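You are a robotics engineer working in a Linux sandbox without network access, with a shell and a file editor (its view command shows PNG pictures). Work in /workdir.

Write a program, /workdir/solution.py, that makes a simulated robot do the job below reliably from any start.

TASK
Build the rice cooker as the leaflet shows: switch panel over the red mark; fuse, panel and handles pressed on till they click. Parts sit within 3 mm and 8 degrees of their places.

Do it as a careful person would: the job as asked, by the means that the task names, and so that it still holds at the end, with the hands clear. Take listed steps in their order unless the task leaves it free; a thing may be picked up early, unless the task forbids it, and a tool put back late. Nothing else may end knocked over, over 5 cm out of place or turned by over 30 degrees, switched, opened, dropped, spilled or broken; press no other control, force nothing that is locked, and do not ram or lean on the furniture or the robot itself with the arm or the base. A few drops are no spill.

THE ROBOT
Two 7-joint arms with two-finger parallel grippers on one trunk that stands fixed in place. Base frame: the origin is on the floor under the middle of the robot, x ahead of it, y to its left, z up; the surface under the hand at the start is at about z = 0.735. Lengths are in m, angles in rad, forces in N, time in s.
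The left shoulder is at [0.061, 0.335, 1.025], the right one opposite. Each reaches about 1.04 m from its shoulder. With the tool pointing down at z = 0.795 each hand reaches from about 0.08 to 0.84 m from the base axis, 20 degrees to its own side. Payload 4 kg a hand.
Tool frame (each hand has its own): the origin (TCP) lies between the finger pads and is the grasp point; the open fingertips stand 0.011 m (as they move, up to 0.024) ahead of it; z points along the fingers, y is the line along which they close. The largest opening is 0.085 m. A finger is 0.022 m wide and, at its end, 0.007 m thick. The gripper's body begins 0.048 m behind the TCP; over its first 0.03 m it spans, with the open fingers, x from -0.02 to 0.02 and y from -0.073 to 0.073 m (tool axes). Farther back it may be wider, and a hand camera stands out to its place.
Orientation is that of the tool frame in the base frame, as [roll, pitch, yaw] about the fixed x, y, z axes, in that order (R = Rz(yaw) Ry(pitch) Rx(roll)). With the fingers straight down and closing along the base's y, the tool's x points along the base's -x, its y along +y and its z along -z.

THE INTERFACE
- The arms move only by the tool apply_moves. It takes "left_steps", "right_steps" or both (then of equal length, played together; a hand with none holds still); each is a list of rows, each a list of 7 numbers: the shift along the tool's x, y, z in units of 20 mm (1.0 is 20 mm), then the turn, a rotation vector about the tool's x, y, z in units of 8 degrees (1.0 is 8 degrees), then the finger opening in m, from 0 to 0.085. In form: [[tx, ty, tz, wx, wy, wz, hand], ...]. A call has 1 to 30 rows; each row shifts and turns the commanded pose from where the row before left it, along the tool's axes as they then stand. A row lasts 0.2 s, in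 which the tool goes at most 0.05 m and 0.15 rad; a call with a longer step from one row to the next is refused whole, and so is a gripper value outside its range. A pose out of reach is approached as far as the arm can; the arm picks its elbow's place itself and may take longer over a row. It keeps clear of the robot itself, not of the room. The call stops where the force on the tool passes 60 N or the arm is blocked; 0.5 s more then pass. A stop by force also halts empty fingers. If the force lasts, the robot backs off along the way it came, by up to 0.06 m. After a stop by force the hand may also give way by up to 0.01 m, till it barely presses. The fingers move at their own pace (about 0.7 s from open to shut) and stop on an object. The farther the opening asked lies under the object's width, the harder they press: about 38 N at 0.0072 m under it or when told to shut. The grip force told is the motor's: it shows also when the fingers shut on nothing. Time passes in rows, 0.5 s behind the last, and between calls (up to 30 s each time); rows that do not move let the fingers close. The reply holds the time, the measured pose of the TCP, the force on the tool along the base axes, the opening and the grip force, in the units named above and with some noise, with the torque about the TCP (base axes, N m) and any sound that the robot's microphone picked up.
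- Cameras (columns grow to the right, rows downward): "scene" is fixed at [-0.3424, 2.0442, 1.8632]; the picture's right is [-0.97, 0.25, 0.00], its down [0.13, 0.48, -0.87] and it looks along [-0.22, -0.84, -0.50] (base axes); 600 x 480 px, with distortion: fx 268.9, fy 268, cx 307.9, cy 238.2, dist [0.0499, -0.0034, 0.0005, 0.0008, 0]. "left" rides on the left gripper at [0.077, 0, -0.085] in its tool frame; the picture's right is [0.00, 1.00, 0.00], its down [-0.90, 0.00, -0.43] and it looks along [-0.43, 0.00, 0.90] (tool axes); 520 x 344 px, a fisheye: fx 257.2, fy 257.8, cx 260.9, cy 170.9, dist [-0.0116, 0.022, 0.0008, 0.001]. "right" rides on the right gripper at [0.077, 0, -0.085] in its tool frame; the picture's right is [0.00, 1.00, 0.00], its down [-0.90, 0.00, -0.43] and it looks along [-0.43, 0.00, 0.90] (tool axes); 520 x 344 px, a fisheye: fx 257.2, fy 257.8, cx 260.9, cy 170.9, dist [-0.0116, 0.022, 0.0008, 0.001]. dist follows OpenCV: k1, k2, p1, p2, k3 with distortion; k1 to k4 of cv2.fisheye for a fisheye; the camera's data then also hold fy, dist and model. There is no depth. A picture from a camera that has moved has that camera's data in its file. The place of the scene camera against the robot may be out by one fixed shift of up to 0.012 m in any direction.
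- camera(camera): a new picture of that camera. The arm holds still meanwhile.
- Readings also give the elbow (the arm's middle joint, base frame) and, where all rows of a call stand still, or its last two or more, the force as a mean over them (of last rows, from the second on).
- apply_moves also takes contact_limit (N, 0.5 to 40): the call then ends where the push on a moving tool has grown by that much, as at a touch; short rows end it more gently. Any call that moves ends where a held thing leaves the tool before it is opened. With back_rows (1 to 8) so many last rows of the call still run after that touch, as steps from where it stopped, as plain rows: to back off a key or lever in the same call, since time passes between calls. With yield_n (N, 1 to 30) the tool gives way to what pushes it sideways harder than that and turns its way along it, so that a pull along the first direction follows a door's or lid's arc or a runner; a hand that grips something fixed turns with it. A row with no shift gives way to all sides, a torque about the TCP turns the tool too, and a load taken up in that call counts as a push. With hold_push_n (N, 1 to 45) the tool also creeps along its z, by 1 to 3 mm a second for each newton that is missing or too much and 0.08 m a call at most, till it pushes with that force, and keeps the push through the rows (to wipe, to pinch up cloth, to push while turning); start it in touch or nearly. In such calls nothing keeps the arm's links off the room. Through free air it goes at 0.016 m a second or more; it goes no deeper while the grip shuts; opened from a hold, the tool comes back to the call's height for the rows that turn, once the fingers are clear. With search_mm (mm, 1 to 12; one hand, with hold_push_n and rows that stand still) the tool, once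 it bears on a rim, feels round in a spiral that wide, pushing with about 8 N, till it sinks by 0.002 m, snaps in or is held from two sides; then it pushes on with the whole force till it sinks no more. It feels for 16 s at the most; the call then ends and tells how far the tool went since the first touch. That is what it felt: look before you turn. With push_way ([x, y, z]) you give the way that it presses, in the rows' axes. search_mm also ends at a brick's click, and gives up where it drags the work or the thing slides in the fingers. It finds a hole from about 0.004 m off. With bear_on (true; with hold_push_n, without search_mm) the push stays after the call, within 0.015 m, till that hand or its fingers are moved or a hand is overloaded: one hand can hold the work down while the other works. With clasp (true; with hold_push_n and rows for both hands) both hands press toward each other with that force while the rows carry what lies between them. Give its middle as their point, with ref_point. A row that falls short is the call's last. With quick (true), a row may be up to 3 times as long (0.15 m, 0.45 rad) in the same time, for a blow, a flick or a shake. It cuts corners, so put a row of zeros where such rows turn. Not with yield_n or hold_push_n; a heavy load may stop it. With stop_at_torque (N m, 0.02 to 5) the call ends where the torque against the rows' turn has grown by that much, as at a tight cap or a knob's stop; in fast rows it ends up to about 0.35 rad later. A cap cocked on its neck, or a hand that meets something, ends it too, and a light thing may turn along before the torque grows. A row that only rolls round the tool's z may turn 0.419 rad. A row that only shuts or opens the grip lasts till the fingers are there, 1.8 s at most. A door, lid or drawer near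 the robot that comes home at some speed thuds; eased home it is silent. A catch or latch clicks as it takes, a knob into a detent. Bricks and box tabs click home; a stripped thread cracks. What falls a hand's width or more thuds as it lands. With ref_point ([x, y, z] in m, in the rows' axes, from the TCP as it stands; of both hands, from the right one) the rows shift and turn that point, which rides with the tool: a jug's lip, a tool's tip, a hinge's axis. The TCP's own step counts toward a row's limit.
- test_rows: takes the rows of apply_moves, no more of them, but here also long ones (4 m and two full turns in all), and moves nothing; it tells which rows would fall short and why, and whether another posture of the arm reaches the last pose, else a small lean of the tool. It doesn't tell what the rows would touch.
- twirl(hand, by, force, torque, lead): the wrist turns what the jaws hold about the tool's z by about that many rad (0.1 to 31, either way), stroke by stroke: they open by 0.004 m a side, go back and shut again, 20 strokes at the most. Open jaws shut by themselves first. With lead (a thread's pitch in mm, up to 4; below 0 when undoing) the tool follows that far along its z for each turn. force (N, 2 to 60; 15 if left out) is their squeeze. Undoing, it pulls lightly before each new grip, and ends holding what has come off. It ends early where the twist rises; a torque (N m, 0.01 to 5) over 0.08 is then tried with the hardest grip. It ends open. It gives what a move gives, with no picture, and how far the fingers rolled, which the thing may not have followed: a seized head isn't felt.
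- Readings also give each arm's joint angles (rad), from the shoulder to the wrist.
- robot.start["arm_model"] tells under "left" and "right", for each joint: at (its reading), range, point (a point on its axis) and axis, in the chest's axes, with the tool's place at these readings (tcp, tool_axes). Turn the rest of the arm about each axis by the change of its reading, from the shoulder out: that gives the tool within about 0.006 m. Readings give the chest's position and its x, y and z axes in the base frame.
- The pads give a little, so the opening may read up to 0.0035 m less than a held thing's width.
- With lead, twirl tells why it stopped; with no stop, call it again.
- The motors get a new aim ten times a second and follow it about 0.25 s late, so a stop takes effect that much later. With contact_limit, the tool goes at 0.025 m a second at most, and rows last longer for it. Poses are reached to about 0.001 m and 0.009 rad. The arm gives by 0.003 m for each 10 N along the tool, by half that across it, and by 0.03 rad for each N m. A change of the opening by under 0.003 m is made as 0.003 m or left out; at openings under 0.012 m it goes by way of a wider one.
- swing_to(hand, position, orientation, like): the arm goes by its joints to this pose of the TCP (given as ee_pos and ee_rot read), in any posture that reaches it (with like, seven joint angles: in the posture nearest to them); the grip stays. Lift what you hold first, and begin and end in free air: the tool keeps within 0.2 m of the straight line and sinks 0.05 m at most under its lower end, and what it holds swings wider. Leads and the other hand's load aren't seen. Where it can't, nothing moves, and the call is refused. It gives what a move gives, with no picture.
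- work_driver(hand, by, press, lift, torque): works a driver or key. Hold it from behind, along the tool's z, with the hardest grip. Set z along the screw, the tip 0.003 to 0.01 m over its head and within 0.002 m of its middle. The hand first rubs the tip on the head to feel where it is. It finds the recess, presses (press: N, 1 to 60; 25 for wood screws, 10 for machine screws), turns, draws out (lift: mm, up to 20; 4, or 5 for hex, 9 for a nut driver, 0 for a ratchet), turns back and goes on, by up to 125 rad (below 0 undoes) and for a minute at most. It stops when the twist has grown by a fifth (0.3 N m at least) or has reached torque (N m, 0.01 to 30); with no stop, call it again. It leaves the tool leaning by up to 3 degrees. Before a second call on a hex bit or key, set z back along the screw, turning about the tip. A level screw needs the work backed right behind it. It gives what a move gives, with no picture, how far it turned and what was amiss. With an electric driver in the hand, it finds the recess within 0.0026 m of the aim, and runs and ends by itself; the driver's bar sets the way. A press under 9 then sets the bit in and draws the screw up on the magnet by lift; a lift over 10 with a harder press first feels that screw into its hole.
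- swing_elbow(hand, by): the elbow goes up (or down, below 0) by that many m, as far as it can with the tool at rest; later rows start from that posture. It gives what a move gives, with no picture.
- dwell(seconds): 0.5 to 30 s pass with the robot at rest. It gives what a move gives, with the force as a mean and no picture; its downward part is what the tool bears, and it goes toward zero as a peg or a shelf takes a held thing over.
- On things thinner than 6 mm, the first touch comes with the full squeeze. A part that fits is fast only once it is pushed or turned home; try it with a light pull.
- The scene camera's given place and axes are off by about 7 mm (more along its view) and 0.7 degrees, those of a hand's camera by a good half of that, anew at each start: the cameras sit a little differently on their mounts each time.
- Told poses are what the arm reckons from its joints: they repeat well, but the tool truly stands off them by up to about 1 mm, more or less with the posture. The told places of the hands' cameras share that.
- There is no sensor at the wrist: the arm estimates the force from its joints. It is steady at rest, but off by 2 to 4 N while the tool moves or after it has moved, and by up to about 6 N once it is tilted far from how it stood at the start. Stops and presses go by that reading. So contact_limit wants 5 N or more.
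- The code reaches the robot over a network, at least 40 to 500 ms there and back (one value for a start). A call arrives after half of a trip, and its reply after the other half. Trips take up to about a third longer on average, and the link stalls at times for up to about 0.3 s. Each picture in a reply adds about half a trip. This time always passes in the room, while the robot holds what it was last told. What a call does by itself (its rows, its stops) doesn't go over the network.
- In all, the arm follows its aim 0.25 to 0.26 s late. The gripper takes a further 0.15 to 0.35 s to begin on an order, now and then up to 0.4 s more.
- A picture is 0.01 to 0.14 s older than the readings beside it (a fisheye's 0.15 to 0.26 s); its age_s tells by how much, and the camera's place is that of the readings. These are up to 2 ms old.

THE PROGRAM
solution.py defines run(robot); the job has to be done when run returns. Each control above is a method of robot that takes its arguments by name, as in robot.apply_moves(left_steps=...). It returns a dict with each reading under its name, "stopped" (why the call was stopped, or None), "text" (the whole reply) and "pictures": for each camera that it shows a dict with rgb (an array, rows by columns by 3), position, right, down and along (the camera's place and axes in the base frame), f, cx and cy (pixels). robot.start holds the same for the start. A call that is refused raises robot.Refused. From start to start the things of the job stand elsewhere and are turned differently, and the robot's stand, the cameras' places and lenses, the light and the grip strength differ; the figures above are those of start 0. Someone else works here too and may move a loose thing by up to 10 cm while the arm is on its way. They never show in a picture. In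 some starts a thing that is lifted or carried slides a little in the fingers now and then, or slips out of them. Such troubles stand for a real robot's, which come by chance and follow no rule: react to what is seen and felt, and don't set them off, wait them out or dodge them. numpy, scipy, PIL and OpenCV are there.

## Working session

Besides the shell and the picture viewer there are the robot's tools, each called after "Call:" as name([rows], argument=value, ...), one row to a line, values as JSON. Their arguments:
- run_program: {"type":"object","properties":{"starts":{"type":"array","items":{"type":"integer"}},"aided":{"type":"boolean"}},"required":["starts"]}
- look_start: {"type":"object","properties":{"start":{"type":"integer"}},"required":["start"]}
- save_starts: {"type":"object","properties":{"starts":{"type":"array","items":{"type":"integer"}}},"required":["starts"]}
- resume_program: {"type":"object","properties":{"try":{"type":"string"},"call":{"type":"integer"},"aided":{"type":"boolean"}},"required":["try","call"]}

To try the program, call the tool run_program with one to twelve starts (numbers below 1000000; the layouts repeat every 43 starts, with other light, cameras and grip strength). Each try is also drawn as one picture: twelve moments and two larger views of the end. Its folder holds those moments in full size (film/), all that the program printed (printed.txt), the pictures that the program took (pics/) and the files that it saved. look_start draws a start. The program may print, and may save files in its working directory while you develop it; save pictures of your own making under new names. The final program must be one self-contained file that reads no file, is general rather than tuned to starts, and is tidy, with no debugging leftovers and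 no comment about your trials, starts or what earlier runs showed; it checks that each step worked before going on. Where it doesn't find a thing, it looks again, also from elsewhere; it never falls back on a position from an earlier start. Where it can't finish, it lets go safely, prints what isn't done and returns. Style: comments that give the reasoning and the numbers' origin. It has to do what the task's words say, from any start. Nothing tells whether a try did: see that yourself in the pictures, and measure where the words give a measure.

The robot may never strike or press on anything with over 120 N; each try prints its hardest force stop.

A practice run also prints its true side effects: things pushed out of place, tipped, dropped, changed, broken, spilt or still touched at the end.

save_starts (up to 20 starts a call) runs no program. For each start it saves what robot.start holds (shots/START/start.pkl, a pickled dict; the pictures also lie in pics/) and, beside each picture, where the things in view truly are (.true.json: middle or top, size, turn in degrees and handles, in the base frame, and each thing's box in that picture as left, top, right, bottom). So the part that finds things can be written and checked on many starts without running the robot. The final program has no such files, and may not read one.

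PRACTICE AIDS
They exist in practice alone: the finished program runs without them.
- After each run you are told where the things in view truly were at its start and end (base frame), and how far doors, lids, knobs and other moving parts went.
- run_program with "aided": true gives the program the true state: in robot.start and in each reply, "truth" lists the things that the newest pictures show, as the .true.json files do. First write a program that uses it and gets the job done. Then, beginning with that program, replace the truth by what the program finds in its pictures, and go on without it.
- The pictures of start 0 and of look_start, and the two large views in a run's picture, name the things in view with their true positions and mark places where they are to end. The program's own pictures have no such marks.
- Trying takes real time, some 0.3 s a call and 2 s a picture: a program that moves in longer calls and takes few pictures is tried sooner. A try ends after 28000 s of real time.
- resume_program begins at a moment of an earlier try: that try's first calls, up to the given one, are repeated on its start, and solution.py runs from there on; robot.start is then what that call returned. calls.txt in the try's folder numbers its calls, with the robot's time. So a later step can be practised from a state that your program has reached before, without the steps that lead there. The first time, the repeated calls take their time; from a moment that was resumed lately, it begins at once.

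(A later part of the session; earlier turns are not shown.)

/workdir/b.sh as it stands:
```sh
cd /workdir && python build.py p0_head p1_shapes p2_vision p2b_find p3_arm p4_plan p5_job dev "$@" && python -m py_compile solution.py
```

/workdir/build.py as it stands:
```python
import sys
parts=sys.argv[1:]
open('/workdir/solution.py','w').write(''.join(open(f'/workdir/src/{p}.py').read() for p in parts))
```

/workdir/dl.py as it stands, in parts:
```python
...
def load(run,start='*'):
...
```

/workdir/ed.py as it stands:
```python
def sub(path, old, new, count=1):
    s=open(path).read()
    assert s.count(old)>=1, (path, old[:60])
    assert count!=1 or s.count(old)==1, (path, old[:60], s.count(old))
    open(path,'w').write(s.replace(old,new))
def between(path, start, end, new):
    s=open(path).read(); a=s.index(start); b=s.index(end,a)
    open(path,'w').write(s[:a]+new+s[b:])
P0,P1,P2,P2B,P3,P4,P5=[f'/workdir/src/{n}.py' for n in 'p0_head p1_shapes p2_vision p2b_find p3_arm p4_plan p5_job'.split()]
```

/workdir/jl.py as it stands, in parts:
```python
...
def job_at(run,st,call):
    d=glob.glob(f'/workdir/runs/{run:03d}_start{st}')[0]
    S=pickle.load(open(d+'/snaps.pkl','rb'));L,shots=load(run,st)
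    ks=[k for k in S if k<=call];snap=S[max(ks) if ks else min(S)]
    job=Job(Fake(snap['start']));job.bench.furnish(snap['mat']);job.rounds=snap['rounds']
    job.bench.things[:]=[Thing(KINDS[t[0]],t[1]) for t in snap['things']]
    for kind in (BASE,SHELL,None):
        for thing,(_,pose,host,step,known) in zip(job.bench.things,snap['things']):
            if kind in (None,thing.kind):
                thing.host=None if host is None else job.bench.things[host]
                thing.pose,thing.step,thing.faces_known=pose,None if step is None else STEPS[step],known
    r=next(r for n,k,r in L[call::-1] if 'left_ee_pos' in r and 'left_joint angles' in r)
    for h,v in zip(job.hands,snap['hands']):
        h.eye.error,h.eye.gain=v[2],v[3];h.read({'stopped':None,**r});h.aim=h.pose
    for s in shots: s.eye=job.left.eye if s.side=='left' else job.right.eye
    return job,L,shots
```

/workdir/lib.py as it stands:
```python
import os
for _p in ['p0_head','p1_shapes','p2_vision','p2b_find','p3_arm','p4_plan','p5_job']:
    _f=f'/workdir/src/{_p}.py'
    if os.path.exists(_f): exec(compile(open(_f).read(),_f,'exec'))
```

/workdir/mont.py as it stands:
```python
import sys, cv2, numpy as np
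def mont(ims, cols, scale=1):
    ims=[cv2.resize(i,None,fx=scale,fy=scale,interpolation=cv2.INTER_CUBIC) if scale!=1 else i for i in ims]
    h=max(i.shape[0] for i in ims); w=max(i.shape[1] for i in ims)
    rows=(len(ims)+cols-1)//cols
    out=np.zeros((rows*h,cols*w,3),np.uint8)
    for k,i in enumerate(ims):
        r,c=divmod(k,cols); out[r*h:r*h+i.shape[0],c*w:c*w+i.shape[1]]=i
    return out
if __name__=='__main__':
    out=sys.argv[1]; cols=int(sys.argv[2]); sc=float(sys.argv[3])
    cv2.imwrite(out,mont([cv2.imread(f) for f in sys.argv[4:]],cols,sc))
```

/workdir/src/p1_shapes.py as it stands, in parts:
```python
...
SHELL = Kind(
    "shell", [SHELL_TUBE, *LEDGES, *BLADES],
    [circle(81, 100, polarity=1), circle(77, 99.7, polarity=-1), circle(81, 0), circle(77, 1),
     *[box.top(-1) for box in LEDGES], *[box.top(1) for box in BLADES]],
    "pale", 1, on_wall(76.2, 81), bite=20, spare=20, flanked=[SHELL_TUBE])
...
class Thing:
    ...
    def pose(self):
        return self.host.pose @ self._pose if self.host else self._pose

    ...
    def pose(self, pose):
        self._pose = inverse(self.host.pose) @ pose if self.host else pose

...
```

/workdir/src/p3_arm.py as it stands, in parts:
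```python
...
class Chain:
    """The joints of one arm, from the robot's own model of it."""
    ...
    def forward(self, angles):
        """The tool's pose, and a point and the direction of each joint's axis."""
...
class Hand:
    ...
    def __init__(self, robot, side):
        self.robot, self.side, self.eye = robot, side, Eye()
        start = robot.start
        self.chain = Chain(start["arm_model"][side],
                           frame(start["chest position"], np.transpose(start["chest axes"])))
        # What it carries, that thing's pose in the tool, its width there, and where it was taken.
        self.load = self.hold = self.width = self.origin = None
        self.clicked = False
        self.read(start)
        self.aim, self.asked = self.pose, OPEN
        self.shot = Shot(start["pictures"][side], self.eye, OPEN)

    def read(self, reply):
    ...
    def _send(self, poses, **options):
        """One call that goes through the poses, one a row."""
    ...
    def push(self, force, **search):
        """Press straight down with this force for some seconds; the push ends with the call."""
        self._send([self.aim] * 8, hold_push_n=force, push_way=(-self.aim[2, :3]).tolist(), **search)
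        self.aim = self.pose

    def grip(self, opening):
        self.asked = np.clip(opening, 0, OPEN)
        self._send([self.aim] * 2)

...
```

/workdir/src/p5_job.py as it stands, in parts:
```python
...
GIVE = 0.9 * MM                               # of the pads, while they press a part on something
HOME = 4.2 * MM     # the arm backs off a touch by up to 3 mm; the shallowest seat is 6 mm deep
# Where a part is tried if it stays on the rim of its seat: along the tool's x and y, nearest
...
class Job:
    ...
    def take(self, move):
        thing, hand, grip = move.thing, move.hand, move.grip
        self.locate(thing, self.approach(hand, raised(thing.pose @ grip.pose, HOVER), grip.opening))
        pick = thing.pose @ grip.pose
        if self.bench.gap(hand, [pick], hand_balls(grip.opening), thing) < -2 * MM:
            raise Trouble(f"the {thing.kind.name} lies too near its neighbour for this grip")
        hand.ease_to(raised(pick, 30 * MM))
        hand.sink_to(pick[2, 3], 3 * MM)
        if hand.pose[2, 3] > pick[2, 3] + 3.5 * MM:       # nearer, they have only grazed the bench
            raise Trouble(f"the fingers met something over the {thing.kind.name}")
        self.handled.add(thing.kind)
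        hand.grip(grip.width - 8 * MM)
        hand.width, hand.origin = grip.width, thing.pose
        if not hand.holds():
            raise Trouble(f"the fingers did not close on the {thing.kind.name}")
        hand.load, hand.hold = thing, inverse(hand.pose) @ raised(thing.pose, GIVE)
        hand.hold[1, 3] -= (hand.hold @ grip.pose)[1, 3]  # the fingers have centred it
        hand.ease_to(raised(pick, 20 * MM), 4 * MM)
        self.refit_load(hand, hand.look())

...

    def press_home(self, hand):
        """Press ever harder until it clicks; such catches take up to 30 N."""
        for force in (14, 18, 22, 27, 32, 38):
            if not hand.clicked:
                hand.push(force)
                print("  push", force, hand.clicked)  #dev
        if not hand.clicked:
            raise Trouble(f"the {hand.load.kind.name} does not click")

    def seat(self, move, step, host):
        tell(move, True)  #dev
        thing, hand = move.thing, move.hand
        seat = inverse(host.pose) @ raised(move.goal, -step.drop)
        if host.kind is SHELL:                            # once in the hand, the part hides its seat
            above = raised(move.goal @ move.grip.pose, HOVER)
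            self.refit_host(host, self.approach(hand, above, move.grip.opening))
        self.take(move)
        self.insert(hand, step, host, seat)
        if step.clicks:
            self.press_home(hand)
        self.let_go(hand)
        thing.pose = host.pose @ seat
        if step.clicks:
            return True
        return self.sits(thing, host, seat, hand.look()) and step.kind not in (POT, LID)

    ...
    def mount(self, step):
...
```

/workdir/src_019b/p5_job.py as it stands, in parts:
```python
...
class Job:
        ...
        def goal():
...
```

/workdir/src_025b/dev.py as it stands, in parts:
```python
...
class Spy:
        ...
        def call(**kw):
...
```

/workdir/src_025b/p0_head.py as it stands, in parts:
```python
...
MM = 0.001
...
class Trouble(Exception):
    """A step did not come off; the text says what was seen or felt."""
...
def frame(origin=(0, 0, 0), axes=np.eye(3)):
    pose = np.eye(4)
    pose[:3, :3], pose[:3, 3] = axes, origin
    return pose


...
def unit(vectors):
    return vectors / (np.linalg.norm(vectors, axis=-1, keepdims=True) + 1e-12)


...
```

```bash
cd /workdir && cat > t64.py <<'EOF'
import pickle,glob,numpy as np,sys
np.set_printoptions(suppress=True,linewidth=200)
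from scipy.spatial.transform import Rotation as R
def go(run,st):
    L=pickle.load(open(f'runs/{run:03d}_start{st}/log.pkl','rb'))
    def row(i,ref,side,out):
        n,kw,r=L[i];T={t['name']:t for t in r.get('truth') or []}
        s=np.array(T['rice cooker shell']['centre']);b=np.array(T['rice cooker base']['centre']) if 'rice cooker base' in T else s*0
        p=np.array(r[side+'_ee_pos']);F=np.array(r[side+'_ft_force'])
        if ref is None: return s,b,p
        hs=[t for t in r['truth'] if t['name'] in('side handle','switch panel')]
        h=min(hs,key=lambda t:np.linalg.norm(t['centre']-p))
        f=lambda v:f"({v@out*1000:5.1f},{v[2]*1000:5.1f})"
        print('  ',i,kw.get('hold_push_n','  '),'shell',f(s-ref[0]),T['rice cooker shell']['tilt'],'base',f(b-ref[1]),'hand',f(p-ref[2]),'F out',round(F@out,1),'up',F[2],'part',h['name'][:6],h['tilt'],f(np.array(h['centre'])-ref[2]),r.get('heard',''))
    for i,(n,kw,r) in enumerate(L):
        if kw.get('hold_push_n')==14 and r[('left' if 'left_steps' in kw else 'right')+'_ee_pos'][2]>.79:
            side='left' if 'left_steps' in kw else 'right'
            ref=row(i-2,None,side,None);out=(ref[2]-ref[1])*(1,1,0);out/=np.linalg.norm(out)
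            print(run,st,side)
            j=i-1
            while True:
                row(j,ref,side,out);j+=1
                if 'hold_push_n' not in L[j][1]: break
            row(j,ref,side,out);row(j+1,ref,side,out)
for a in sys.argv[1:]: go(*map(int,a.split(':')))
EOF
python t64.py 27:141 27:173 27:145
```

```text
27 141 right
   403    shell (  0.0,  0.0) 0 base (  0.0,  0.0) hand ( -0.1, -9.3) F out 1.9 up -0.5 part side h 0 ( -7.0,-29.5) 
   404 14 shell (  0.0,  0.0) 0 base (  0.0,  0.0) hand (  0.3,-10.5) F out 8.2 up 13.8 part side h 0 ( -7.0,-30.5) snap
   405    shell (  0.0,  0.0) 0 base (  0.0,  0.0) hand (  0.5,-10.5) F out 2.4 up -2.3 part side h 0 ( -7.0,-30.5) 
   406    shell (  0.0,  0.0) 0 base (  0.0,  0.0) hand ( -0.0, 26.0) F out 1.9 up -3.1 part side h 0 ( -7.0,-30.5) 
27 141 right
   432    shell (  0.0,  0.0) 0 base (  0.0,  0.0) hand (  0.0,  0.1) F out -3.0 up 1.4 part side h 0 ( -4.9,-18.8) 
   433 14 shell (  4.0,  3.0) 3 base (  1.0,  3.0) hand (  4.4, -2.8) F out -0.4 up 13.4 part side h 1 (  0.1,-21.8) 
   434 18 shell (  5.0,  4.0) 5 base (  2.0,  4.0) hand (  6.1, -3.6) F out 1.3 up 17.3 part side h 1 (  2.1,-22.8) 
   435 22 shell (  7.0,  5.0) 6 base (  2.0,  5.0) hand (  8.2, -5.1) F out 2.4 up 21.2 part side h 0 (  4.1,-23.8) 
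   436 27 shell (  7.0,  6.0) 7 base (  2.0,  6.0) hand (  8.8, -7.4) F out 2.1 up 26.4 part side h 5 (  5.1,-24.8) snap
   437    shell ( -3.0,  0.0) 0 base (  0.0,  0.0) hand (  7.1, -6.0) F out -1.9 up 0.1 part side h 0 ( -7.9,-19.8) 
   438    shell ( -3.0,  0.0) 0 base (  0.0,  0.0) hand (  1.3, 14.1) F out -2.0 up -1.8 part side h 0 ( -7.9,-19.8) 
27 141 left
   521    shell (  2.0,  0.0) 0 base (  0.0,  0.0) hand ( -0.2,-27.2) F out -1.7 up -0.9 part switch 3 ( -9.7,-57.8) 
   522 14 shell (  4.0,  1.0) 2 base (  0.0,  2.0) hand (  0.1,-30.2) F out 2.3 up 13.7 part switch 2 ( -8.7,-61.8) 
   523 18 shell (  6.0,  2.0) 3 base (  1.0,  3.0) hand (  1.0,-31.0) F out 4.1 up 17.4 part switch 2 ( -8.7,-61.8) 
   524 22 shell (  6.0,  3.0) 4 base (  1.0,  3.0) hand (  0.9,-32.6) F out 4.6 up 21.4 part switch 3 ( -8.7,-63.8) snap
   525    shell (  5.0,  3.0) 3 base (  0.0,  0.0) hand (  0.9,-30.7) F out 1.4 up 0.5 part switch 3 ( -8.7,-61.8) 
   526    shell (  5.0,  3.0) 3 base (  0.0,  0.0) hand (  0.2, -2.3) F out 0.1 up 1.1 part switch 3 ( -8.7,-61.8) 
27 173 right
   370    shell (  0.0,  0.0) 0 base (  0.0,  0.0) hand (  0.0,  0.0) F out -0.7 up 4.2 part side h 0 (  5.1,-21.2) 
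   371 14 shell (  3.0,  2.0) 2 base (  1.0,  2.0) hand (  3.5, -2.2) F out 0.4 up 11.4 part side h 1 (  8.0,-23.2) 
   372 18 shell (  5.0,  3.0) 4 base (  1.0,  3.0) hand (  5.6, -3.5) F out 2.1 up 18.1 part side h 1 ( 10.1,-24.2) 
   373 22 shell (  5.1,  3.0) 4 base (  1.0,  4.0) hand (  6.0, -3.9) F out 2.1 up 21.9 part side h 1 ( 11.1,-25.2) 
   374 27 shell (  6.1,  4.0) 4 base (  1.0,  4.0) hand (  6.7, -4.3) F out 1.9 up 26.4 part side h 1 ( 12.1,-25.2) 
   375 32 shell (  6.1,  4.0) 5 base (  2.0,  4.0) hand (  7.6, -4.8) F out 2.8 up 31.4 part side h 0 ( 12.1,-25.2) 
   376 38 shell (  8.0,  5.0) 6 base (  2.0,  6.0) hand ( 10.7, -7.5) F out 2.2 up 36.5 part side h 6 ( 14.0,-27.2) snap
   377    shell (  9.0,  4.0) 5 base (  0.0,  0.0) hand ( 11.1, -7.9) F out 0.6 up 0.6 part side h 5 ( 15.0,-27.2) 
   378    shell ( -1.0,  4.0) 3 base ( -4.9,  0.0) hand (  1.3,  8.4) F out -1.3 up 1.7 part side h 3 (  4.0,-23.2) 
27 173 right
   545    shell (  0.0,  0.0) 0 base (  0.0,  0.0) hand (  0.0,-22.3) F out 1.3 up 2.9 part side h 0 ( -5.3,-40.7) 
   546 14 shell (  0.0,  0.0) 0 base (  0.0,  0.0) hand ( -0.3,-22.5) F out 4.5 up 14.5 part side h 0 ( -5.3,-40.7) 
   547 18 shell (  0.0,  0.0) 0 base (  0.0,  0.0) hand ( -0.3,-22.6) F out 5.8 up 18.2 part side h 0 ( -5.3,-40.7) 
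   548 22 shell (  0.0,  0.0) 0 base (  0.0,  0.0) hand (  0.3,-23.7) F out 6.5 up 21.3 part side h 0 ( -5.3,-41.7) snap
   549    shell (  0.0,  0.0) 0 base (  0.0,  0.0) hand (  0.4,-23.5) F out -0.5 up 0.6 part side h 0 ( -5.3,-41.7) 
   550    shell (  0.0,  0.0) 0 base (  0.0,  0.0) hand (  0.3, 11.2) F out -0.1 up 1.4 part side h 0 ( -5.3,-41.7) 
27 173 right
   643    shell ( -2.0,  0.0) 0 base (  0.0,  0.0) hand ( -0.8,-25.7) F out 0.6 up 3.2 part switch 1 ( -8.0,-57.3) 
   644 14 shell ( -1.0,  0.0) 0 base (  0.0,  0.0) hand ( -0.7,-26.2) F out 1.3 up 13.4 part switch 1 ( -8.0,-57.3) 
   645 18 shell (  0.0,  1.0) 1 base (  0.0,  1.0) hand (  0.0,-27.0) F out 0.6 up 17.5 part switch 1 ( -8.0,-58.3) 
   646 22 shell (  1.0,  2.0) 2 base (  0.0,  2.0) hand (  1.0,-28.4) F out 1.9 up 21.4 part switch 1 ( -7.0,-59.3) snap
   647    shell ( -0.0,  0.0) 0 base (  0.0,  0.0) hand (  0.8,-27.0) F out -1.3 up 2.4 part switch 0 ( -7.0,-58.3) 
   648    shell ( -0.0,  0.0) 0 base (  0.0,  0.0) hand ( -1.8,  5.4) F out -1.0 up 0.3 part switch 0 ( -7.0,-58.3) 
27 145 right
   381    shell (  0.9,  0.0) 0 base (  0.0,  0.0) hand (  0.7,-23.0) F out -1.3 up 2.6 part side h 0 ( -3.5,-42.3) 
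   382 14 shell (  0.9,  0.0) 0 base (  0.0,  0.0) hand (  0.7,-23.5) F out 0.5 up 13.7 part side h 0 ( -3.5,-42.3) 
   383 18 shell (  0.9,  0.0) 0 base (  0.0,  0.0) hand (  0.8,-24.5) F out 2.3 up 17.7 part side h 0 ( -2.5,-43.3) snap
   384    shell (  0.9,  0.0) 0 base ( -0.9,  0.0) hand (  0.6,-24.2) F out -0.3 up -0.2 part side h 0 ( -3.5,-43.3) 
   385    shell (  0.9,  0.0) 0 base ( -0.9,  0.0) hand (  0.4, 10.1) F out 0.1 up -0.4 part side h 0 ( -3.5,-43.3) 
27 145 right
   413    shell (  0.0,  0.0) 0 base (  0.0,  0.0) hand (  0.0,  0.0) F out 0.2 up 3.2 part side h 0 ( -2.0,-19.4) 
   414 14 shell (  1.3,  1.0) 1 base (  0.0,  1.0) hand (  1.5, -1.1) F out -0.1 up 13.4 part side h 1 ( -0.7,-20.4) 
   415 18 shell (  3.2,  3.0) 3 base (  0.4,  3.0) hand (  4.3, -4.1) F out 2.0 up 17.2 part side h 2 (  2.5,-22.4) snap
   416    shell (  0.6,  0.0) 0 base (  0.0,  0.0) hand (  3.1, -2.4) F out 0.2 up 0.0 part side h 0 ( -2.0,-20.4) 
   417    shell (  0.6,  0.0) 0 base (  0.0,  0.0) hand (  0.5, 27.3) F out 0.8 up -0.4 part side h 0 ( -2.0,-20.4) 
27 145 right
   477    shell (  0.9,  0.0) 0 base (  0.0,  0.0) hand (  0.2,  0.1) F out -0.6 up 2.7 part switch 2 ( -9.3,-29.4) 
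   478 14 shell (  2.8,  1.0) 2 base (  0.0,  2.0) hand (  0.9, -2.3) F out 2.7 up 13.7 part switch 2 ( -8.0,-32.4) 
   479 18 shell (  4.1,  2.0) 3 base (  0.0,  3.0) hand (  1.5, -3.3) F out 4.9 up 17.2 part switch 2 ( -8.0,-32.4) 
   480 22 shell (  4.1,  3.0) 4 base (  0.0,  3.0) hand (  2.2, -4.7) F out 6.8 up 21.4 part switch 3 ( -7.1,-34.4) snap
   481    shell (  2.8,  3.0) 3 base ( -0.9,  0.0) hand (  1.8, -2.6) F out -0.4 up -0.3 part switch 3 ( -7.5,-32.4) 
   482    shell (  2.8,  3.0) 3 base ( -0.9,  0.0) hand ( -0.5, 29.0) F out 0.5 up -0.5 part switch 3 ( -7.5,-32.4) 
```

```bash
cd /workdir && cat > t65.py <<'EOF'
from dl import *
import pickle,glob
rows=[]
for d in sorted(glob.glob('runs/02[4567]_start*')):
    try: L=pickle.load(open(d+'/log.pkl','rb'))
    except Exception: continue
    st=L[0][2]
    if 'arm_model' not in st: continue
    ch={s:Chain(st['arm_model'][s],frame(st['chest position'],np.transpose(st['chest axes']))) for s in('left','right')}
    for i,(n,kw,r) in enumerate(L):
        if kw.get('hold_push_n')==14:
            s='left' if 'left_steps' in kw else 'right';p=L[i-1][2]
            if s+'_ee_pos' not in p: continue
            dx=np.subtract(r[s+'_ee_pos'],p[s+'_ee_pos']);dF=np.subtract(r[s+'_ft_force'],p[s+'_ft_force']);dT=np.subtract(r[s+'_torque'],p[s+'_torque'])
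            q=np.array(r[s+'_joint angles']);tool,pts,ax=ch[s].forward(q)
            J=np.c_[np.cross(ax,tool[:3,3]-pts),ax]
            out=unit((tool[:3,3]-ch[s].shoulder)*(1,1,0))
            rows.append((dx,dF,dT,J,out,tool[2,3],np.array(r[s+'_ft_force'])))
print(len(rows))
pickle.dump(rows,open('push.pkl','wb'))
for name,sel in(('fuse',lambda z:z<.79),('shell',lambda z:z>=.79)):
    R=[r for r in rows if sel(r[5])]
    A=np.array([[r[1]@r[4],r[1]@np.cross(Z,r[4]),r[1][2]] for r in R]);B=np.array([[r[0]@r[4],r[0]@np.cross(Z,r[4])] for r in R])/MM
    print(name,len(R),'mean F',A.mean(0).round(1),A.std(0).round(1),'mean d',B.mean(0).round(1),B.std(0).round(1))
    c=np.linalg.lstsq(A,B,rcond=None)[0];print(c.T.round(3),(A@c-B).std(0).round(2))
EOF
python t65.py
```

```text
130
fuse 36 mean F [-3.8 -0.1 11.8] [1.  0.5 1.5] mean d [0.3 0.1] [0.2 0.1]
[[ 0.115  0.118  0.061]
 [ 0.006 -0.032  0.007]] [0.14 0.11]
shell 94 mean F [-3.2  0.  11.4] [1.7 1.  1.4] mean d [0.5 0.1] [0.9 0.9]
[[0.414 0.138 0.16 ]
 [0.15  0.574 0.051]] [0.64 0.69]
```

```bash
cd /workdir && cat > t66.py <<'EOF'
from dl import *
from scipy.optimize import nnls
rows=pickle.load(open('push.pkl','rb'))
for useT in(0,1):
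    A=[];b=[]
    for dx,dF,dT,J,out,z,F in rows:
        tau=J@np.r_[dF,dT*useT]
        A+=list((J[:,:2]*tau[:,None]).T);b+=list(dx[:2])
    A=np.array(A);b=np.array(b);c,_=nnls(A,b);print(c.round(5),(A@c-b).std()/MM,b.std()/MM)
    out_=[]
    for dx,dF,dT,J,out,z,F in rows:
        Cm=J[:,:3].T@np.diag(c)@J[:,:3]/MM;B=np.array([out,np.cross(Z,out),Z]);Cm=B@Cm@B.T
        out_.append([Cm[0,0],Cm[1,1],Cm[2,2],Cm[0,2],Cm[1,2]])
    print(np.mean(out_,0).round(3),np.std(out_,0).round(3))
for dx,dF,dT,J,out,z,F in rows[:40]:
    B=np.array([out,np.cross(Z,out),Z]);print(round(z,2),(B@dx/MM).round(1),(B@dF).round(1),(B@dT).round(2))
EOF
python t66.py; grep -n "def push" -A6 src/p3_arm.py; python - <<'EOF'
import pickle
L=pickle.load(open('/workdir/runs/027_start141/log.pkl','rb'))
for i in (432,433,434,437): print(L[i][2]['text'][:900]);print()
EOF
```

```text
[0.0007 0.     0.0005 0.0012 0.0021 0.0012 0.    ] 0.5731163381008095 0.8282776026081182
[0.368 0.562 0.093 0.15  0.002] [0.045 0.065 0.018 0.018 0.014]
[0.0006 0.0001 0.0005 0.0013 0.0035 0.0012 0.    ] 0.5463629493206034 0.8282776026081182
[0.379 0.59  0.112 0.161 0.003] [0.048 0.08  0.022 0.019 0.018]
0.78 [ 0.2  0.2 -0.3] [-5.3 -0.1 12.7] [ 0.06  0.21 -0.08]
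0.85 [ 0.1 -0.3 -2. ] [-3.  -0.1 14.2] [ 0.2   0.22 -0.04]
0.85 [ 2.2  1.8 -1.9] [0.2 1.9 7.7] [-0.09  0.06 -0.01]
0.82 [-0.   0.6 -0.7] [-3.  -1.7 13. ] [ 0.31  0.23 -0.03]
0.78 [ 0.8 -0.1 -0.2] [-2.5  0.2 11.7] [-0.   -0.01 -0.02]
0.85 [ 0.7 -0.1 -0.5] [-2.7 -0.6 11.7] [-0.01  0.08  0.05]
0.85 [ 0.   0.  -0.3] [-3.9  0.2 10. ] [-0.04  0.07 -0.03]
0.82 [ 0.1  0.4 -0.7] [-5.5  0.5 12.2] [-0.01  0.07  0.02]
0.78 [ 0.3  0.1 -0.2] [-4.3  0.  10.5] [ 0.01  0.14 -0.05]
0.85 [-0.2 -2.2 -1.5] [-4.1 -4.1 10.8] [0.47 0.23 0.  ]
0.85 [ 0.3  0.1 -0.2] [-5.   0.7 10.9] [-0.02  0.11 -0.05]
0.82 [ 0.2  0.1 -0.2] [-4.8  0.4 11.2] [-0.05  0.09  0.03]
0.78 [ 0.1 -0.  -0.2] [-4.  -0.7 12.1] [-0.    0.13  0.05]
0.85 [ 0.3 -0.1 -0.5] [-2.7 -0.2 12. ] [ 0.07 -0.03 -0.04]
0.85 [ 2.3  2.6 -2.3] [-0.2  2.5 11.4] [-0.17  0.26  0.05]
0.83 [-0.   0.1 -0.5] [-2.1 -0.2 11.3] [-0.21 -0.02 -0.06]
0.78 [ 0.   0.1 -2.9] [-3.7 -1.9 13.7] [ 0.09  0.22 -0.01]
0.85 [-0.  -0.5 -0.5] [-3.9 -0.5 10.7] [0.07 0.08 0.04]
0.85 [ 0.9  1.4 -1.6] [-2.1  0.9 11.1] [ 0.04 -0.16 -0.11]
0.82 [ 0.3 -0.5 -0.3] [-5.7 -0.3 13.7] [0.07 0.22 0.06]
0.78 [ 0.7  0.2 -0.2] [-3.7  0.4 13. ] [0.02 0.18 0.  ]
0.85 [ 0.2 -0.3 -0.5] [-2.6 -0.5 12.1] [0.03 0.05 0.04]
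0.85 [ 1.   1.7 -1.2] [-1.   0.6  9.9] [0.02 0.05 0.01]
0.82 [-0.1 -0.2 -0.5] [-4.  -0.9 12.8] [0.12 0.2  0.01]
0.78 [ 0.1  0.2 -0.2] [-2.6 -0.5  8.9] [-0.04  0.1   0.01]
0.85 [-0.3 -1.2 -0.7] [-3.7  0.4 11.3] [0.01 0.06 0.03]
0.85 [ 0.2  0.1 -0.3] [-4.7 -0.1 13.3] [-0.02  0.13  0.  ]
0.82 [ 0.3 -0.5 -0.3] [-4.6 -0.3 12.6] [0.07 0.18 0.04]
0.78 [ 0.3  0.2 -0.2] [-3.9  0.1  9.6] [-0.01  0.11  0.02]
0.85 [ 0.  -0.3 -0.4] [-3.5 -0.7  9.7] [0.06 0.07 0.04]
0.85 [ 1.7  2.2 -1.5] [-3.3  0.3  9.5] [ 0.09 -0.18 -0.04]
0.82 [ 0.3 -0.3 -0.3] [-4.7  0.5 12. ] [0.03 0.14 0.  ]
0.78 [ 0.1 -0.1 -0.2] [-4.4  0.7 12. ] [ 0.04  0.13 -0.04]
0.78 [ 0.3  0.1 -0.3] [-3.7 -0.  14.4] [-0.01  0.19 -0.01]
0.78 [ 0.4  0.3 -0.2] [-2.8 -0.6 10.4] [-0.01  0.08 -0.02]
0.85 [ 0.2 -0.2 -0.4] [-4.5 -0.2 12.5] [0.06 0.1  0.05]
0.85 [ 2.6  2.8 -2.9] [-0.8  0.8 10.7] [ 0.28 -0.03  0.05]
0.79 [ -0.5  -0.4 -23.9] [-6.4 -0.8 13. ] [-0.06 -0.48  0.06]
0.78 [ 0.2  0.1 -0.2] [-2.6 -0.2  9.7] [-0.04  0.07 -0.04]
0.85 [ 0.6 -0.4 -0.7] [-3.2 -1.2 13.5] [0.13 0.13 0.02]
174:    def push(self, force, **search):
175-        """Press straight down with this force for some seconds; the push ends with the call."""
176-        self._send([self.aim] * 8, hold_push_n=force, push_way=(-self.aim[2, :3]).tolist(), **search)
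177-        self.aim = self.pose
178-
179-    def grip(self, opening):
180-        self.asked = np.clip(opening, 0, OPEN)
time_s: 765.2
left_ee_pos: [0.4692, 0.3645, 0.9039]
left_ee_rot: [3.14, 0.002, 1.567]
left_ft_force: [0.7, 1.7, -0.5]
left_torque: [-0.19, 0.17, 0.09]
left_opening: 0.0853
left_grip_force: 0.0
left_joint angles: [0.227, 0.421, 0.433, 1.859, -0.222, 0.908, -1.26]
left_elbow: [0.2308, 0.297, 1.408]
right_ee_pos: [0.6929, -0.1587, 0.8499]
right_ee_rot: [-3.135, -0.002, -0.007]
right_ft_force: [-3.0, -1.5, 1.4]
right_torque: [0.31, -0.12, 0.13]
right_opening: 0.046
right_grip_force: 40.0
right_joint angles: [0.257, 1.002, -0.007, 0.867, 0.0, 1.269, -0.269]
right_elbow: [0.4039, -0.245, 1.2519]
right joints allow a turn about the tool's z of: [3.142, -3.665]
chest position: [-0.0001, -0.0003, 1.0248]
chest axes: [[1.0, 0.0, 0.0], [0.0, 1.0, 0.0], [0.0, 0.0, 1.0]]

time_s: 767.5
left_ee_pos: [0.469, 0.3646, 0.904]
left_ee_rot: [3.14, 0.002, 1.567]
left_ft_force: [0.6, 1.7, -0.5]
left_mean force: [0.61, 1.71, -0.5]
left_torque: [-0.2, 0.16, 0.09]
left_opening: 0.0853
left_grip_force: 0.1
left_joint angles: [0.227, 0.421, 0.433, 1.859, -0.222, 0.908, -1.26]
left_elbow: [0.2308, 0.297, 1.408]
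right_ee_pos: [0.6973, -0.1585, 0.847]
right_ee_rot: [-3.135, -0.016, -0.007]
right_ft_force: [-0.4, -1.7, 13.4]
right_mean force: [-1.98, -1.92, 10.37]
right_torque: [0.29, -0.16, 0.27]
right_opening: 0.046
right_grip_force: 40.6
right_joint angles: [0.257, 1.005, -0.007, 0.869, 0.002, 1.25, -0.269]
right_elbow: [0.405, -0.2449, 1.2501]
right joints allow a turn about the tool's z of: [3.142, -3.665]
chest position: [-0.0004, -0.0002, 1.0248]
chest axes: [[1.0, 0.0, 0.0003], [0.0, 1.0, -0.0001], [-0.0003, 0.0001, 1.0]]

time_s: 770.2
left_ee_pos: [0.4689, 0.3646, 0.904]
left_ee_rot: [3.14, 0.002, 1.567]
left_ft_force: [0.7, 1.7, -0.5]
left_mean force: [0.62, 1.69, -0.52]
left_torque: [-0.2, 0.16, 0.09]
left_opening: 0.0853
left_grip_force: 0.1
left_joint angles: [0.227, 0.421, 0.433, 1.859, -0.222, 0.908, -1.26]
left_elbow: [0.2308, 0.297, 1.408]
right_ee_pos: [0.699, -0.1582, 0.8462]
right_ee_rot: [-3.136, -0.019, -0.007]
right_ft_force: [1.3, -1.5, 17.3]
right_mean force: [0.84, -1.57, 16.67]
right_torque: [0.08, -0.11, 0.35]
right_opening: 0.046
right_grip_force: 40.0
right_joint angles: [0.258, 1.009, -0.005, 0.866, 0.003, 1.248, -0.269]
right_elbow: [0.4049, -0.244, 1.249]
right joints allow a turn about the tool's z of: [3.142, -3.665]
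chest position: [-0.0004, -0.0002, 1.0248]
chest axes: [[1.0, 0.0, 0.0003], [0.0, 1.0, -0.0001], [-0.0003, 0.0001, 1.0]]

time_s: 777.8
left_ee_pos: [0.4692, 0.3645, 0.9039]
left_ee_rot: [3.14, 0.002, 1.567]
left_ft_force: [1.4, 0.9, 0.7]
left_mean force: [1.45, 0.93, 0.62]
left_torque: [-0.09, 0.27, 0.13]
left_opening: 0.0853
left_grip_force: 0.1
left_joint angles: [0.227, 0.421, 0.433, 1.859, -0.222, 0.908, -1.26]
left_elbow: [0.2308, 0.297, 1.408]
right_ee_pos: [0.7, -0.1581, 0.8438]
right_ee_rot: [-3.136, -0.026, -0.005]
right_ft_force: [-1.9, -1.0, 0.1]
right_mean force: [-2.79, -1.22, 0.2]
right_torque: [0.27, -0.19, 0.21]
right_opening: 0.0521
right_grip_force: 0.0
right_joint angles: [0.26, 1.005, -0.003, 0.878, 0.005, 1.23, -0.269]
right_elbow: [0.405, -0.2439, 1.25]
right joints allow a turn about the tool's z of: [3.142, -3.665]
chest position: [-0.0001, -0.0003, 1.0248]
chest axes: [[1.0, 0.0, 0.0], [0.0, 1.0, 0.0], [0.0, 0.0, 1.0]]
```

```bash
cd /workdir && cat > t67.py <<'EOF'
import pickle,glob,numpy as np,sys
rows=[]
for d in sorted(glob.glob('runs/02[67]_start*')):
    L=pickle.load(open(d+'/log.pkl','rb'))
    for i,(n,kw,r) in enumerate(L):
        if 'hold_push_n' not in kw: continue
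        s='left' if 'left_steps' in kw else 'right'
        if kw['hold_push_n']==14: F0=np.array(L[i-1][2][s+'_ft_force'])
        T={t['name']:t for t in r.get('truth') or []}
        p=np.array(r[s+'_ee_pos'])
        if p[2]<.795 or 'rice cooker base' not in T or 'rice cooker shell' not in T: continue
        b,sh=T['rice cooker base'],T['rice cooker shell']
        out=(p-b['centre'])*(1,1,0);out/=np.linalg.norm(out);F=np.array(r[s+'_ft_force'])
        rows.append((p[2]<.835,kw['hold_push_n'],b['tilt'],sh['tilt'],b['centre'][2]*1000-748,(F-F0)@out,F@out,'snap' in r.get('heard','')))
R=np.array(rows,float)
for panel in(0,1):
    print('panel' if panel else 'handle')
    for t in range(8):
        m=(R[:,0]==panel)&(R[:,2]==t)
        if m.any(): print(' base tilt',t,m.sum(),'shell tilt',R[m,3].mean().round(1),'rise',R[m,4].mean().round(1),'P',R[m,1].mean().round(),'Fin/P',(R[m,5]/R[m,1]).mean().round(2),(R[m,5]/R[m,1]).std().round(2))
print(T['rice cooker base'])
EOF
python t67.py
```

```text
handle
 base tilt 0 54 shell tilt 0.0 rise 0.0 P 16.0 Fin/P 0.15 0.08
 base tilt 1 18 shell tilt 1.0 rise 0.9 P 16.0 Fin/P 0.05 0.08
 base tilt 2 13 shell tilt 2.0 rise 1.7 P 16.0 Fin/P 0.06 0.07
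 base tilt 3 6 shell tilt 3.0 rise 2.7 P 17.0 Fin/P 0.1 0.06
 base tilt 4 4 shell tilt 4.0 rise 3.8 P 22.0 Fin/P 0.14 0.03
 base tilt 5 3 shell tilt 5.0 rise 4.0 P 23.0 Fin/P 0.15 0.07
 base tilt 6 3 shell tilt 6.3 rise 5.7 P 29.0 Fin/P 0.17 0.07
panel
 base tilt 0 7 shell tilt 0.3 rise 0.0 P 16.0 Fin/P 0.2 0.07
 base tilt 1 14 shell tilt 1.0 rise 0.9 P 16.0 Fin/P 0.18 0.08
 base tilt 2 27 shell tilt 2.0 rise 1.7 P 18.0 Fin/P 0.28 0.07
 base tilt 3 7 shell tilt 3.0 rise 2.4 P 18.0 Fin/P 0.33 0.05
 base tilt 4 3 shell tilt 4.0 rise 3.3 P 21.0 Fin/P 0.25 0.09
 base tilt 5 1 shell tilt 5.0 rise 5.0 P 22.0 Fin/P 0.19 0.0
{'name': 'rice cooker base', 'centre': [0.593, -0.162, 0.75], 'size': [0.162, 0.163, 0.026], 'yaw': 0.0, 'tilt': 2, 'foot_top_z': [0.734, 0.766]}
```

```bash
cd /workdir && cat src/x.py | head -50; python - <<'EOF'
import pickle
for r in ('027_start141','027_start173','027_start145','027_start148'):
    S=pickle.load(open(f'/workdir/runs/{r}/snaps.pkl','rb'));print(r,[(k,v['step']) for k,v in S.items() if v['step']>=7])
EOF
```

```text
# practice only: let go of some parts on purpose
_ease, _play = Hand.ease_to, Hand.play
DROPS = None


def _plan():
    global DROPS
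    if DROPS is None:
        rng = np.random.default_rng(int(abs(FIRST["left_ee_pos"][0] * 1e4 + FIRST["right_ee_pos"][1] * 1e7)) + 1)
        kinds = [POST, FUSE, LEVER, SPRING, PLATE, SENSOR, SHELL, HANDLE, PANEL, POT, LID]
        DROPS = {kinds[i]: round(float(rng.uniform(0.35, 1.1)), 2) for i in rng.choice(len(kinds), 3, replace=False)}
        print("PLAN", {k.name: str(v) for k, v in DROPS.items()})
    return DROPS


def _drop(hand):
    print("DROP", hand.load.kind.name, DROPS.pop(hand.load.kind), np.round(hand.load.middle / MM))
    for opening in (hand.opening + 12 * MM, hand.asked):
        hand.robot.apply_moves(**{f"{hand.side}_steps": [[0] * 6 + [float(min(opening, 0.085))]] * 4})


_insert = Job.insert


def insert(self, hand, step, host, seat):
    when = _plan().get(step.kind)
    if when:
        goal = raised(host.pose @ seat @ inverse(hand.hold), step.drop + step.hover)
        legs = self.bench.way(hand, hand.aim, hand.angles, goal, hand.opening, hand.load, hand.hold, 0.05)[0]
        poses = sum(legs, [])
        poses = poses[:max(1, int(len(poses) * when))]
        hand.play(poses)
        _drop(hand)
        hand.play([hand.aim])
    return _insert(self, hand, step, host, seat)


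Job.insert = insert
TRIES = 4
027_start141 [(260, 7), (301, 7), (344, 8), (369, 9), (407, 10), (439, 11), (464, 11), (488, 11), (527, 12), (566, 12), (603, 12), (640, 12), (679, 12), (756, 12), (784, 12), (816, 13), (843, 13)]
027_start173 [(256, 7), (308, 8), (334, 9), (379, 10), (515, 10), (551, 11), (576, 11), (600, 11), (649, 12), (704, 12), (734, 12), (767, 13), (794, 13)]
027_start145 [(259, 7), (330, 8), (356, 9), (386, 10), (418, 11), (443, 11), (483, 12), (585, 12), (614, 12), (647, 13), (674, 13)]
027_start148 [(247, 7), (307, 8), (331, 9), (362, 10), (399, 11), (423, 11), (460, 11), (508, 11), (570, 11), (615, 11)]
```

```bash
cd /workdir && cp -r src src_027b && cp src/x.py x_drop.py && cat > e13.py <<'EOF'
from ed import *
between(P3,'    def push(self, force, **search):','    def grip(self, opening):','''    def push(self, force, goal):
        """Press straight down with this force and, once it bears, move level toward the goal.
        The push ends with the call."""
        aside = (goal - self.aim)[:3, 3] * (1, 1, 0)
        poses = [frame(share * aside) @ self.aim for share in np.clip(np.arange(-1, 9) / 4, 0, 1)]
        self._send(poses, hold_push_n=force, push_way=(-self.aim[2, :3]).tolist())
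        self.aim = self.pose

''')
between(P5,'    def press_home(self, hand):','    def seat(self, move','''    def press_home(self, hand, host):
        """Press ever harder until it clicks; such catches take up to 30 N. The ledges overhang the
        base, so the push is slanted inward by the arm's own spring, lest the cooker tip."""
        start, inward = hand.aim, unit((host.middle - hand.load.middle) * (1, 1, 0))
        for force in (14, 18, 22, 27, 32, 38):
            if not hand.clicked:
                hand.push(force, frame(force * SLANT * inward * (host.kind is SHELL)) @ start)
                print("  push", force, hand.clicked)  #dev
        if not hand.clicked:
            raise Trouble(f"the {hand.load.kind.name} does not click")

''')
sub(P5,'self.press_home(hand)','self.press_home(hand, host)')
sub(P5,'''HOME = 4.2 * MM ''','''SLANT = 0.2 * MM                              # per newton; the arm gives about 0.5 mm for one sideways
HOME = 4.2 * MM ''')
sub(P5,'''        self.handled.add(thing.kind)
        hand.grip(grip.width - 8 * MM)''','''        hand.grip(grip.width - 8 * MM)''')
sub(P5,'''did not close on the {thing.kind.name}")
''','''did not close on the {thing.kind.name}")
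        self.handled.add(thing.kind)
''')
EOF
python e13.py; cat > src/x.py <<'EOF'

import os
RESUME = tuple(eval(open("/workdir/resume.txt").read()))


def experiment(job, steps):
    for step in steps:
        if step.clicks:
            job.mount(step)
EOF
echo '("027_start141", 407)' > resume.txt; sh b.sh x
```

```text
(no output)
```

Call:
resume_program(try="027_start141", call=407, aided=true)

```text
start 141: the program ran to its end; ended at 923 s after 119 calls; force stops 0; side effects: none; picture: runs/028_start141/film.png
truly, at the start (base frame, m): rice cooker base middle [0.592, -0.158, 0.748], turned -180.0 degrees; ceramic post middle [0.445, -0.195, 0.746], turned -64.0 degrees; ceramic post middle [0.737, -0.147, 0.746], turned -16.0 degrees; ceramic post middle [0.608, 0.024, 0.746], turned 43.0 degrees; switch arm middle [0.609, -0.286, 0.739], turned -101.0 degrees; sensor spring middle [0.707, -0.076, 0.741], turned -131.0 degrees; heating plate middle [0.504, 0.144, 0.745], turned -57.0 degrees; rice cooker shell middle [0.741, 0.089, 0.785], turned -93.0 degrees; inner pot middle [0.765, -0.41, 0.78], turned -90.0 degrees; rice cooker lid middle [0.586, -0.444, 0.756], turned 96.0 degrees; thermal fuse middle [0.711, -0.259, 0.741], turned 17.0 degrees; switch panel middle [0.509, -0.29, 0.743], turned 104.0 degrees; side handle middle [0.55, 0.004, 0.744], turned 166.0 degrees; side handle middle [0.457, -0.097, 0.744], turned 97.0 degrees; steel thumb nut middle [0.53, 0.263, 0.741], turned -90.0 degrees; steel thumb nut middle [0.585, 0.263, 0.741], turned -90.0 degrees
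truly, at the end (base frame, m): rice cooker base middle [0.592, -0.158, 0.748], turned -180.0 degrees; heating plate middle [0.593, -0.159, 0.764], turned -61.0 degrees; pot sensor middle [0.811, -0.075, 0.743], turned 167.0 degrees; rice cooker shell middle [0.591, -0.149, 0.801], turned 179.0 degrees; inner pot middle [0.765, -0.41, 0.78], turned -90.0 degrees; rice cooker lid middle [0.586, -0.444, 0.756], turned 96.0 degrees; switch panel middle [0.593, -0.067, 0.787], turned -179.0 degrees; side handle middle [0.497, -0.156, 0.83], turned 179.0 degrees; rice cooker leaflet middle [0.949, -0.184, 0.868], turned -90.0 degrees; motor end bell middle [0.575, 0.343, 0.754], turned 0.0 degrees; front fan guard middle [0.75, 0.321, 0.754], turned 0.0 degrees
end 526 923 left 2
```

```bash
cd /workdir && python t64.py 28:141; echo '("027_start173", 334)' > resume.txt
```

```text
28 141 right
   26    shell (  0.0,  0.0) 0 base (  0.0,  0.0) hand ( -0.0,  0.0) F out -4.0 up 0.7 part side h 0 ( -4.7,-20.1) 
   27 14 shell (  1.0,  0.0) 0 base (  0.0,  0.0) hand ( -0.0, -1.3) F out -1.9 up 14.4 part side h 0 ( -4.7,-21.1) snap
   28    shell (  0.0,  0.0) 0 base (  0.0,  0.0) hand ( -0.5, -1.2) F out -2.8 up -1.6 part side h 0 ( -4.7,-21.1) 
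   29    shell (  0.0,  0.0) 0 base (  0.0,  0.0) hand ( -3.2, 30.8) F out -3.6 up -2.9 part side h 0 ( -4.7,-21.1) 
28 141 left
   113    shell (  1.0,  0.0) 0 base (  0.0,  0.0) hand ( -0.7,-26.2) F out -3.3 up 0.1 part switch 3 (-10.8,-57.1) 
   114 14 shell (  2.0,  1.0) 2 base (  0.0,  2.0) hand ( -1.1,-29.6) F out 1.6 up 13.4 part switch 2 (-10.8,-60.1) 
   115 18 shell (  1.0,  2.0) 2 base (  0.0,  2.0) hand ( -2.2,-30.0) F out 4.6 up 17.7 part switch 2 (-11.7,-61.1) 
   116 22 shell (  1.0,  2.0) 2 base (  0.0,  2.0) hand ( -2.4,-31.0) F out 7.6 up 21.0 part switch 2 (-11.7,-62.1) snap
   117    shell (  0.0,  0.0) 0 base (  0.0,  0.0) hand ( -1.5,-29.7) F out -0.5 up 2.9 part switch 0 (-11.7,-60.1) 
   118    shell ( -0.1,  0.0) 0 base (  0.0,  0.0) hand ( -6.9,  0.2) F out -1.1 up 2.0 part switch 0 (-12.8,-60.1) 
```

Call:
resume_program(try="027_start173", call=334, aided=true)

```text
start 173: the program ran to its end; ended at 959 s after 160 calls; force stops 0; side effects: none; picture: runs/029_start173/film.png
truly, at the start (base frame, m): rice cooker base middle [0.595, -0.163, 0.748], turned 1.0 degrees; ceramic post middle [0.392, -0.032, 0.746], turned 78.0 degrees; ceramic post middle [0.69, -0.047, 0.746], turned 53.0 degrees; ceramic post middle [0.366, -0.095, 0.746], turned 35.0 degrees; switch arm middle [0.547, 0.071, 0.739], turned -54.0 degrees; sensor spring middle [0.592, -0.04, 0.741], turned 89.0 degrees; heating plate middle [0.406, 0.203, 0.745], turned -178.0 degrees; pot sensor middle [0.446, -0.092, 0.743], turned 178.0 degrees; rice cooker shell middle [0.701, 0.13, 0.785], turned -90.0 degrees; inner pot middle [0.707, -0.377, 0.78], turned -94.0 degrees; rice cooker lid middle [0.525, -0.355, 0.756], turned -94.0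 degrees; thermal fuse middle [0.743, -0.124, 0.741], turned -143.0 degrees; switch panel middle [0.738, -0.236, 0.743], turned -87.0 degrees; side handle middle [0.464, -0.222, 0.744], turned 87.0 degrees; side handle middle [0.506, 0.007, 0.744], turned 104.0 degrees; steel thumb nut middle [0.48, 0.313, 0.741], turned -90.0 degrees
truly, at the end (base frame, m): rice cooker base middle [0.595, -0.163, 0.748], turned 2.0 degrees; heating plate middle [0.595, -0.162, 0.764], turned -118.0 degrees; pot sensor middle [0.595, -0.162, 0.771], turned -177.0 degrees; rice cooker shell middle [0.595, -0.171, 0.801], turned 2.0 degrees; inner pot middle [0.707, -0.377, 0.78], turned -94.0 degrees; rice cooker lid middle [0.525, -0.355, 0.756], turned -94.0 degrees; switch panel middle [0.598, -0.253, 0.787], turned 2.0 degrees; side handle middle [0.5, -0.165, 0.83], turned -178.0 degrees; motor end bell middle [0.525, 0.393, 0.754], turned 0.0 degrees; motor stator middle [0.525, 0.478, 0.753], turned 0.0 degrees; steel thumb nut middle [0.48, 0.313, 0.741], turned -90.0 degrees; steel thumb nut middle [0.535, 0.313, 0.741], turned -90.0 degrees; front fan guard middle [0.7, 0.371, 0.754], turned 0.0 degrees; rice cooker leaflet middle [0.896, -0.105, 0.868], turned -90.0 degrees; motor rotor middle [0.755, 0.508, 0.8], turned -90.0 degrees; guard cap middle [0.755, 0.581, 0.742], turned -90.0 degrees
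end 494 959 left 2
```

```bash
cd /workdir && python t64.py 29:173
```

```text
29 173 right
   25    shell (  0.0,  0.0) 0 base (  0.0,  0.0) hand ( -0.3,-22.6) F out 0.2 up 2.3 part side h 0 (  4.4,-43.3) 
   26 14 shell (  1.0,  1.0) 1 base (  0.0,  1.0) hand (  0.5,-23.5) F out -0.9 up 13.0 part side h 1 (  5.4,-44.3) 
   27 18 shell (  0.0,  0.0) 0 base (  0.0,  0.0) hand ( -1.1,-23.7) F out 3.1 up 17.6 part side h 1 (  4.4,-44.3) snap
   28    shell (  0.0,  0.0) 0 base (  0.0,  0.0) hand ( -1.4,-23.6) F out -0.6 up 1.6 part side h 0 (  4.4,-44.3) 
   29    shell ( -1.1,  0.0) 0 base (  0.0,  0.0) hand ( -6.9,  6.7) F out 0.4 up 1.3 part side h 0 (  3.3,-44.3) 
29 173 left
   60    shell (  0.0,  0.0) 0 base (  0.0,  0.0) hand (  0.2,  0.1) F out -0.8 up 2.2 part side h 0 ( -7.0,-19.3) 
   61 14 shell ( -1.0,  0.0) 0 base (  0.0,  0.0) hand ( -1.8, -0.1) F out 3.8 up 13.5 part side h 1 ( -9.0,-19.3) 
   62 18 shell ( -1.0,  0.0) 0 base (  0.0,  0.0) hand ( -1.3, -1.1) F out 5.1 up 17.7 part side h 0 ( -8.0,-20.3) snap
   63    shell ( -1.0,  0.0) 0 base (  0.0,  0.0) hand ( -1.1, -1.0) F out 0.2 up 0.0 part side h 0 ( -8.0,-20.3) 
   64    shell ( -1.0,  0.0) 0 base (  0.0,  0.0) hand ( -3.3, 31.0) F out 0.4 up -0.3 part side h 0 ( -8.0,-20.3) 
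29 173 right
   154    shell (  0.0,  0.0) 0 base (  0.0,  0.0) hand (  0.0,  0.1) F out -0.9 up 3.7 part switch 0 ( -6.7,-30.8) 
   155 14 shell (  0.0,  0.0) 0 base (  0.0,  0.0) hand ( -0.4, -0.2) F out 1.8 up 14.1 part switch 0 ( -7.7,-30.8) 
   156 18 shell (  0.0,  0.0) 0 base (  0.0,  0.0) hand ( -1.0, -0.3) F out 4.4 up 18.2 part switch 0 ( -7.7,-30.8) 
   157 22 shell (  0.0,  0.0) 0 base ( -1.0,  0.0) hand ( -1.1, -1.1) F out 7.9 up 21.2 part switch 0 ( -7.7,-31.8) snap
   158    shell (  0.0,  0.0) 0 base ( -1.0,  0.0) hand ( -1.0, -1.1) F out -1.0 up 2.2 part switch 0 ( -7.7,-31.8) 
   159    shell (  0.0,  0.0) 0 base ( -1.0,  0.0) hand ( -8.3, 32.0) F out -0.6 up 0.4 part switch 0 ( -7.7,-31.8) 
```

```bash
cd /workdir && python - <<'EOF'
import pickle,numpy as np
np.set_printoptions(suppress=True,linewidth=200,precision=3)
L=pickle.load(open('runs/029_start173/log.pkl','rb'))
for i in range(156,161):
    n,kw,r=L[i];s='right'
    print(i,n,{k:(np.array(v).sum(0) if 'steps' in k else v) for k,v in kw.items()},len(kw.get('right_steps',[])),r.get('right_ee_pos'),r.get('right_ee_rot'),r.get('right_opening'),r.get('stopped'))
EOF
```

```text
156 apply_moves {'right_steps': array([-0.134,  0.006,  0.017,  0.   ,  0.   ,  0.   ,  0.38 ]), 'hold_push_n': 18, 'push_way': [0.12566686854972925, -0.0035641651483713788, 0.9920660940056867]} 10 [0.5986, -0.2597, 0.8185] [3.138, 0.122, -1.534] 0.046 None
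157 apply_moves {'right_steps': array([-0.145,  0.037,  0.018,  0.   ,  0.   ,  0.   ,  0.38 ]), 'hold_push_n': 22, 'push_way': [0.12169758381254774, -0.003565942536493262, 0.9925608203772777]} 10 [0.5983, -0.2596, 0.8177] [3.14, 0.12, -1.538] 0.046 None
158 apply_moves {'right_steps': array([0.   , 0.   , 0.   , 0.   , 0.   , 0.   , 0.104])} 2 [0.5981, -0.2597, 0.8177] [3.14, 0.122, -1.538] 0.0515 None
159 apply_moves {'right_steps': array([-0.269, -0.   , -2.234,  0.   ,  0.   ,  0.   ,  0.416])} 8 [0.5966, -0.2524, 0.8508] [3.134, 0.131, -1.536] 0.0515 None
160 apply_moves {'right_steps': array([0.  , 0.  , 0.  , 0.  , 0.  , 0.  , 0.17])} 2 [0.5967, -0.2524, 0.8509] [3.136, 0.131, -1.536] 0.085 None
```

```bash
cd /workdir && cat > src/x.py <<'EOF'

RESUME = tuple(eval(open("/workdir/resume.txt").read()))
_press = Job.press_home


class Done(Exception):
    pass


def press(self, hand, host):
    p0 = hand.pose[:3, 3].copy()
    def show(tag, r):
        print("EXP", tag, np.round((r[hand.side + "_ee_pos"] - p0) / MM, 1), r[hand.side + "_ft_force"], r[hand.side + "_opening"], r["stopped"])
    def rows(n, dz=0, opening=None, **kw):
        v = hand.pose[2, :3] * dz / 20 / n
        return hand.robot.apply_moves(**{hand.side + "_steps": [[*map(float, v), 0, 0, 0, float(opening or hand.asked)]] * n}, **kw)
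    _press(self, hand, host)
    show("pressed", SPY.last)
    show("dwell", hand.robot.dwell(seconds=0.5))
    show("dwell", hand.robot.dwell(seconds=2))
    show("still", rows(2))
    show("up 0.2", rows(2, 0.2))
    show("up 2", rows(2, 2))
    show("up 2", rows(2, 2))
    show("open", rows(2, 0, 0.052))
    show("up 1", rows(2, 1, 0.052))
    show("up 10", rows(2, 10, 0.052))
    raise Done


Job.press_home = press


def experiment(job, steps):
    with suppress(Done):
        job.mount(steps[0])
EOF
echo '("027_start173", 334)' > resume.txt; sh b.sh x
```

```text
(no output)
```

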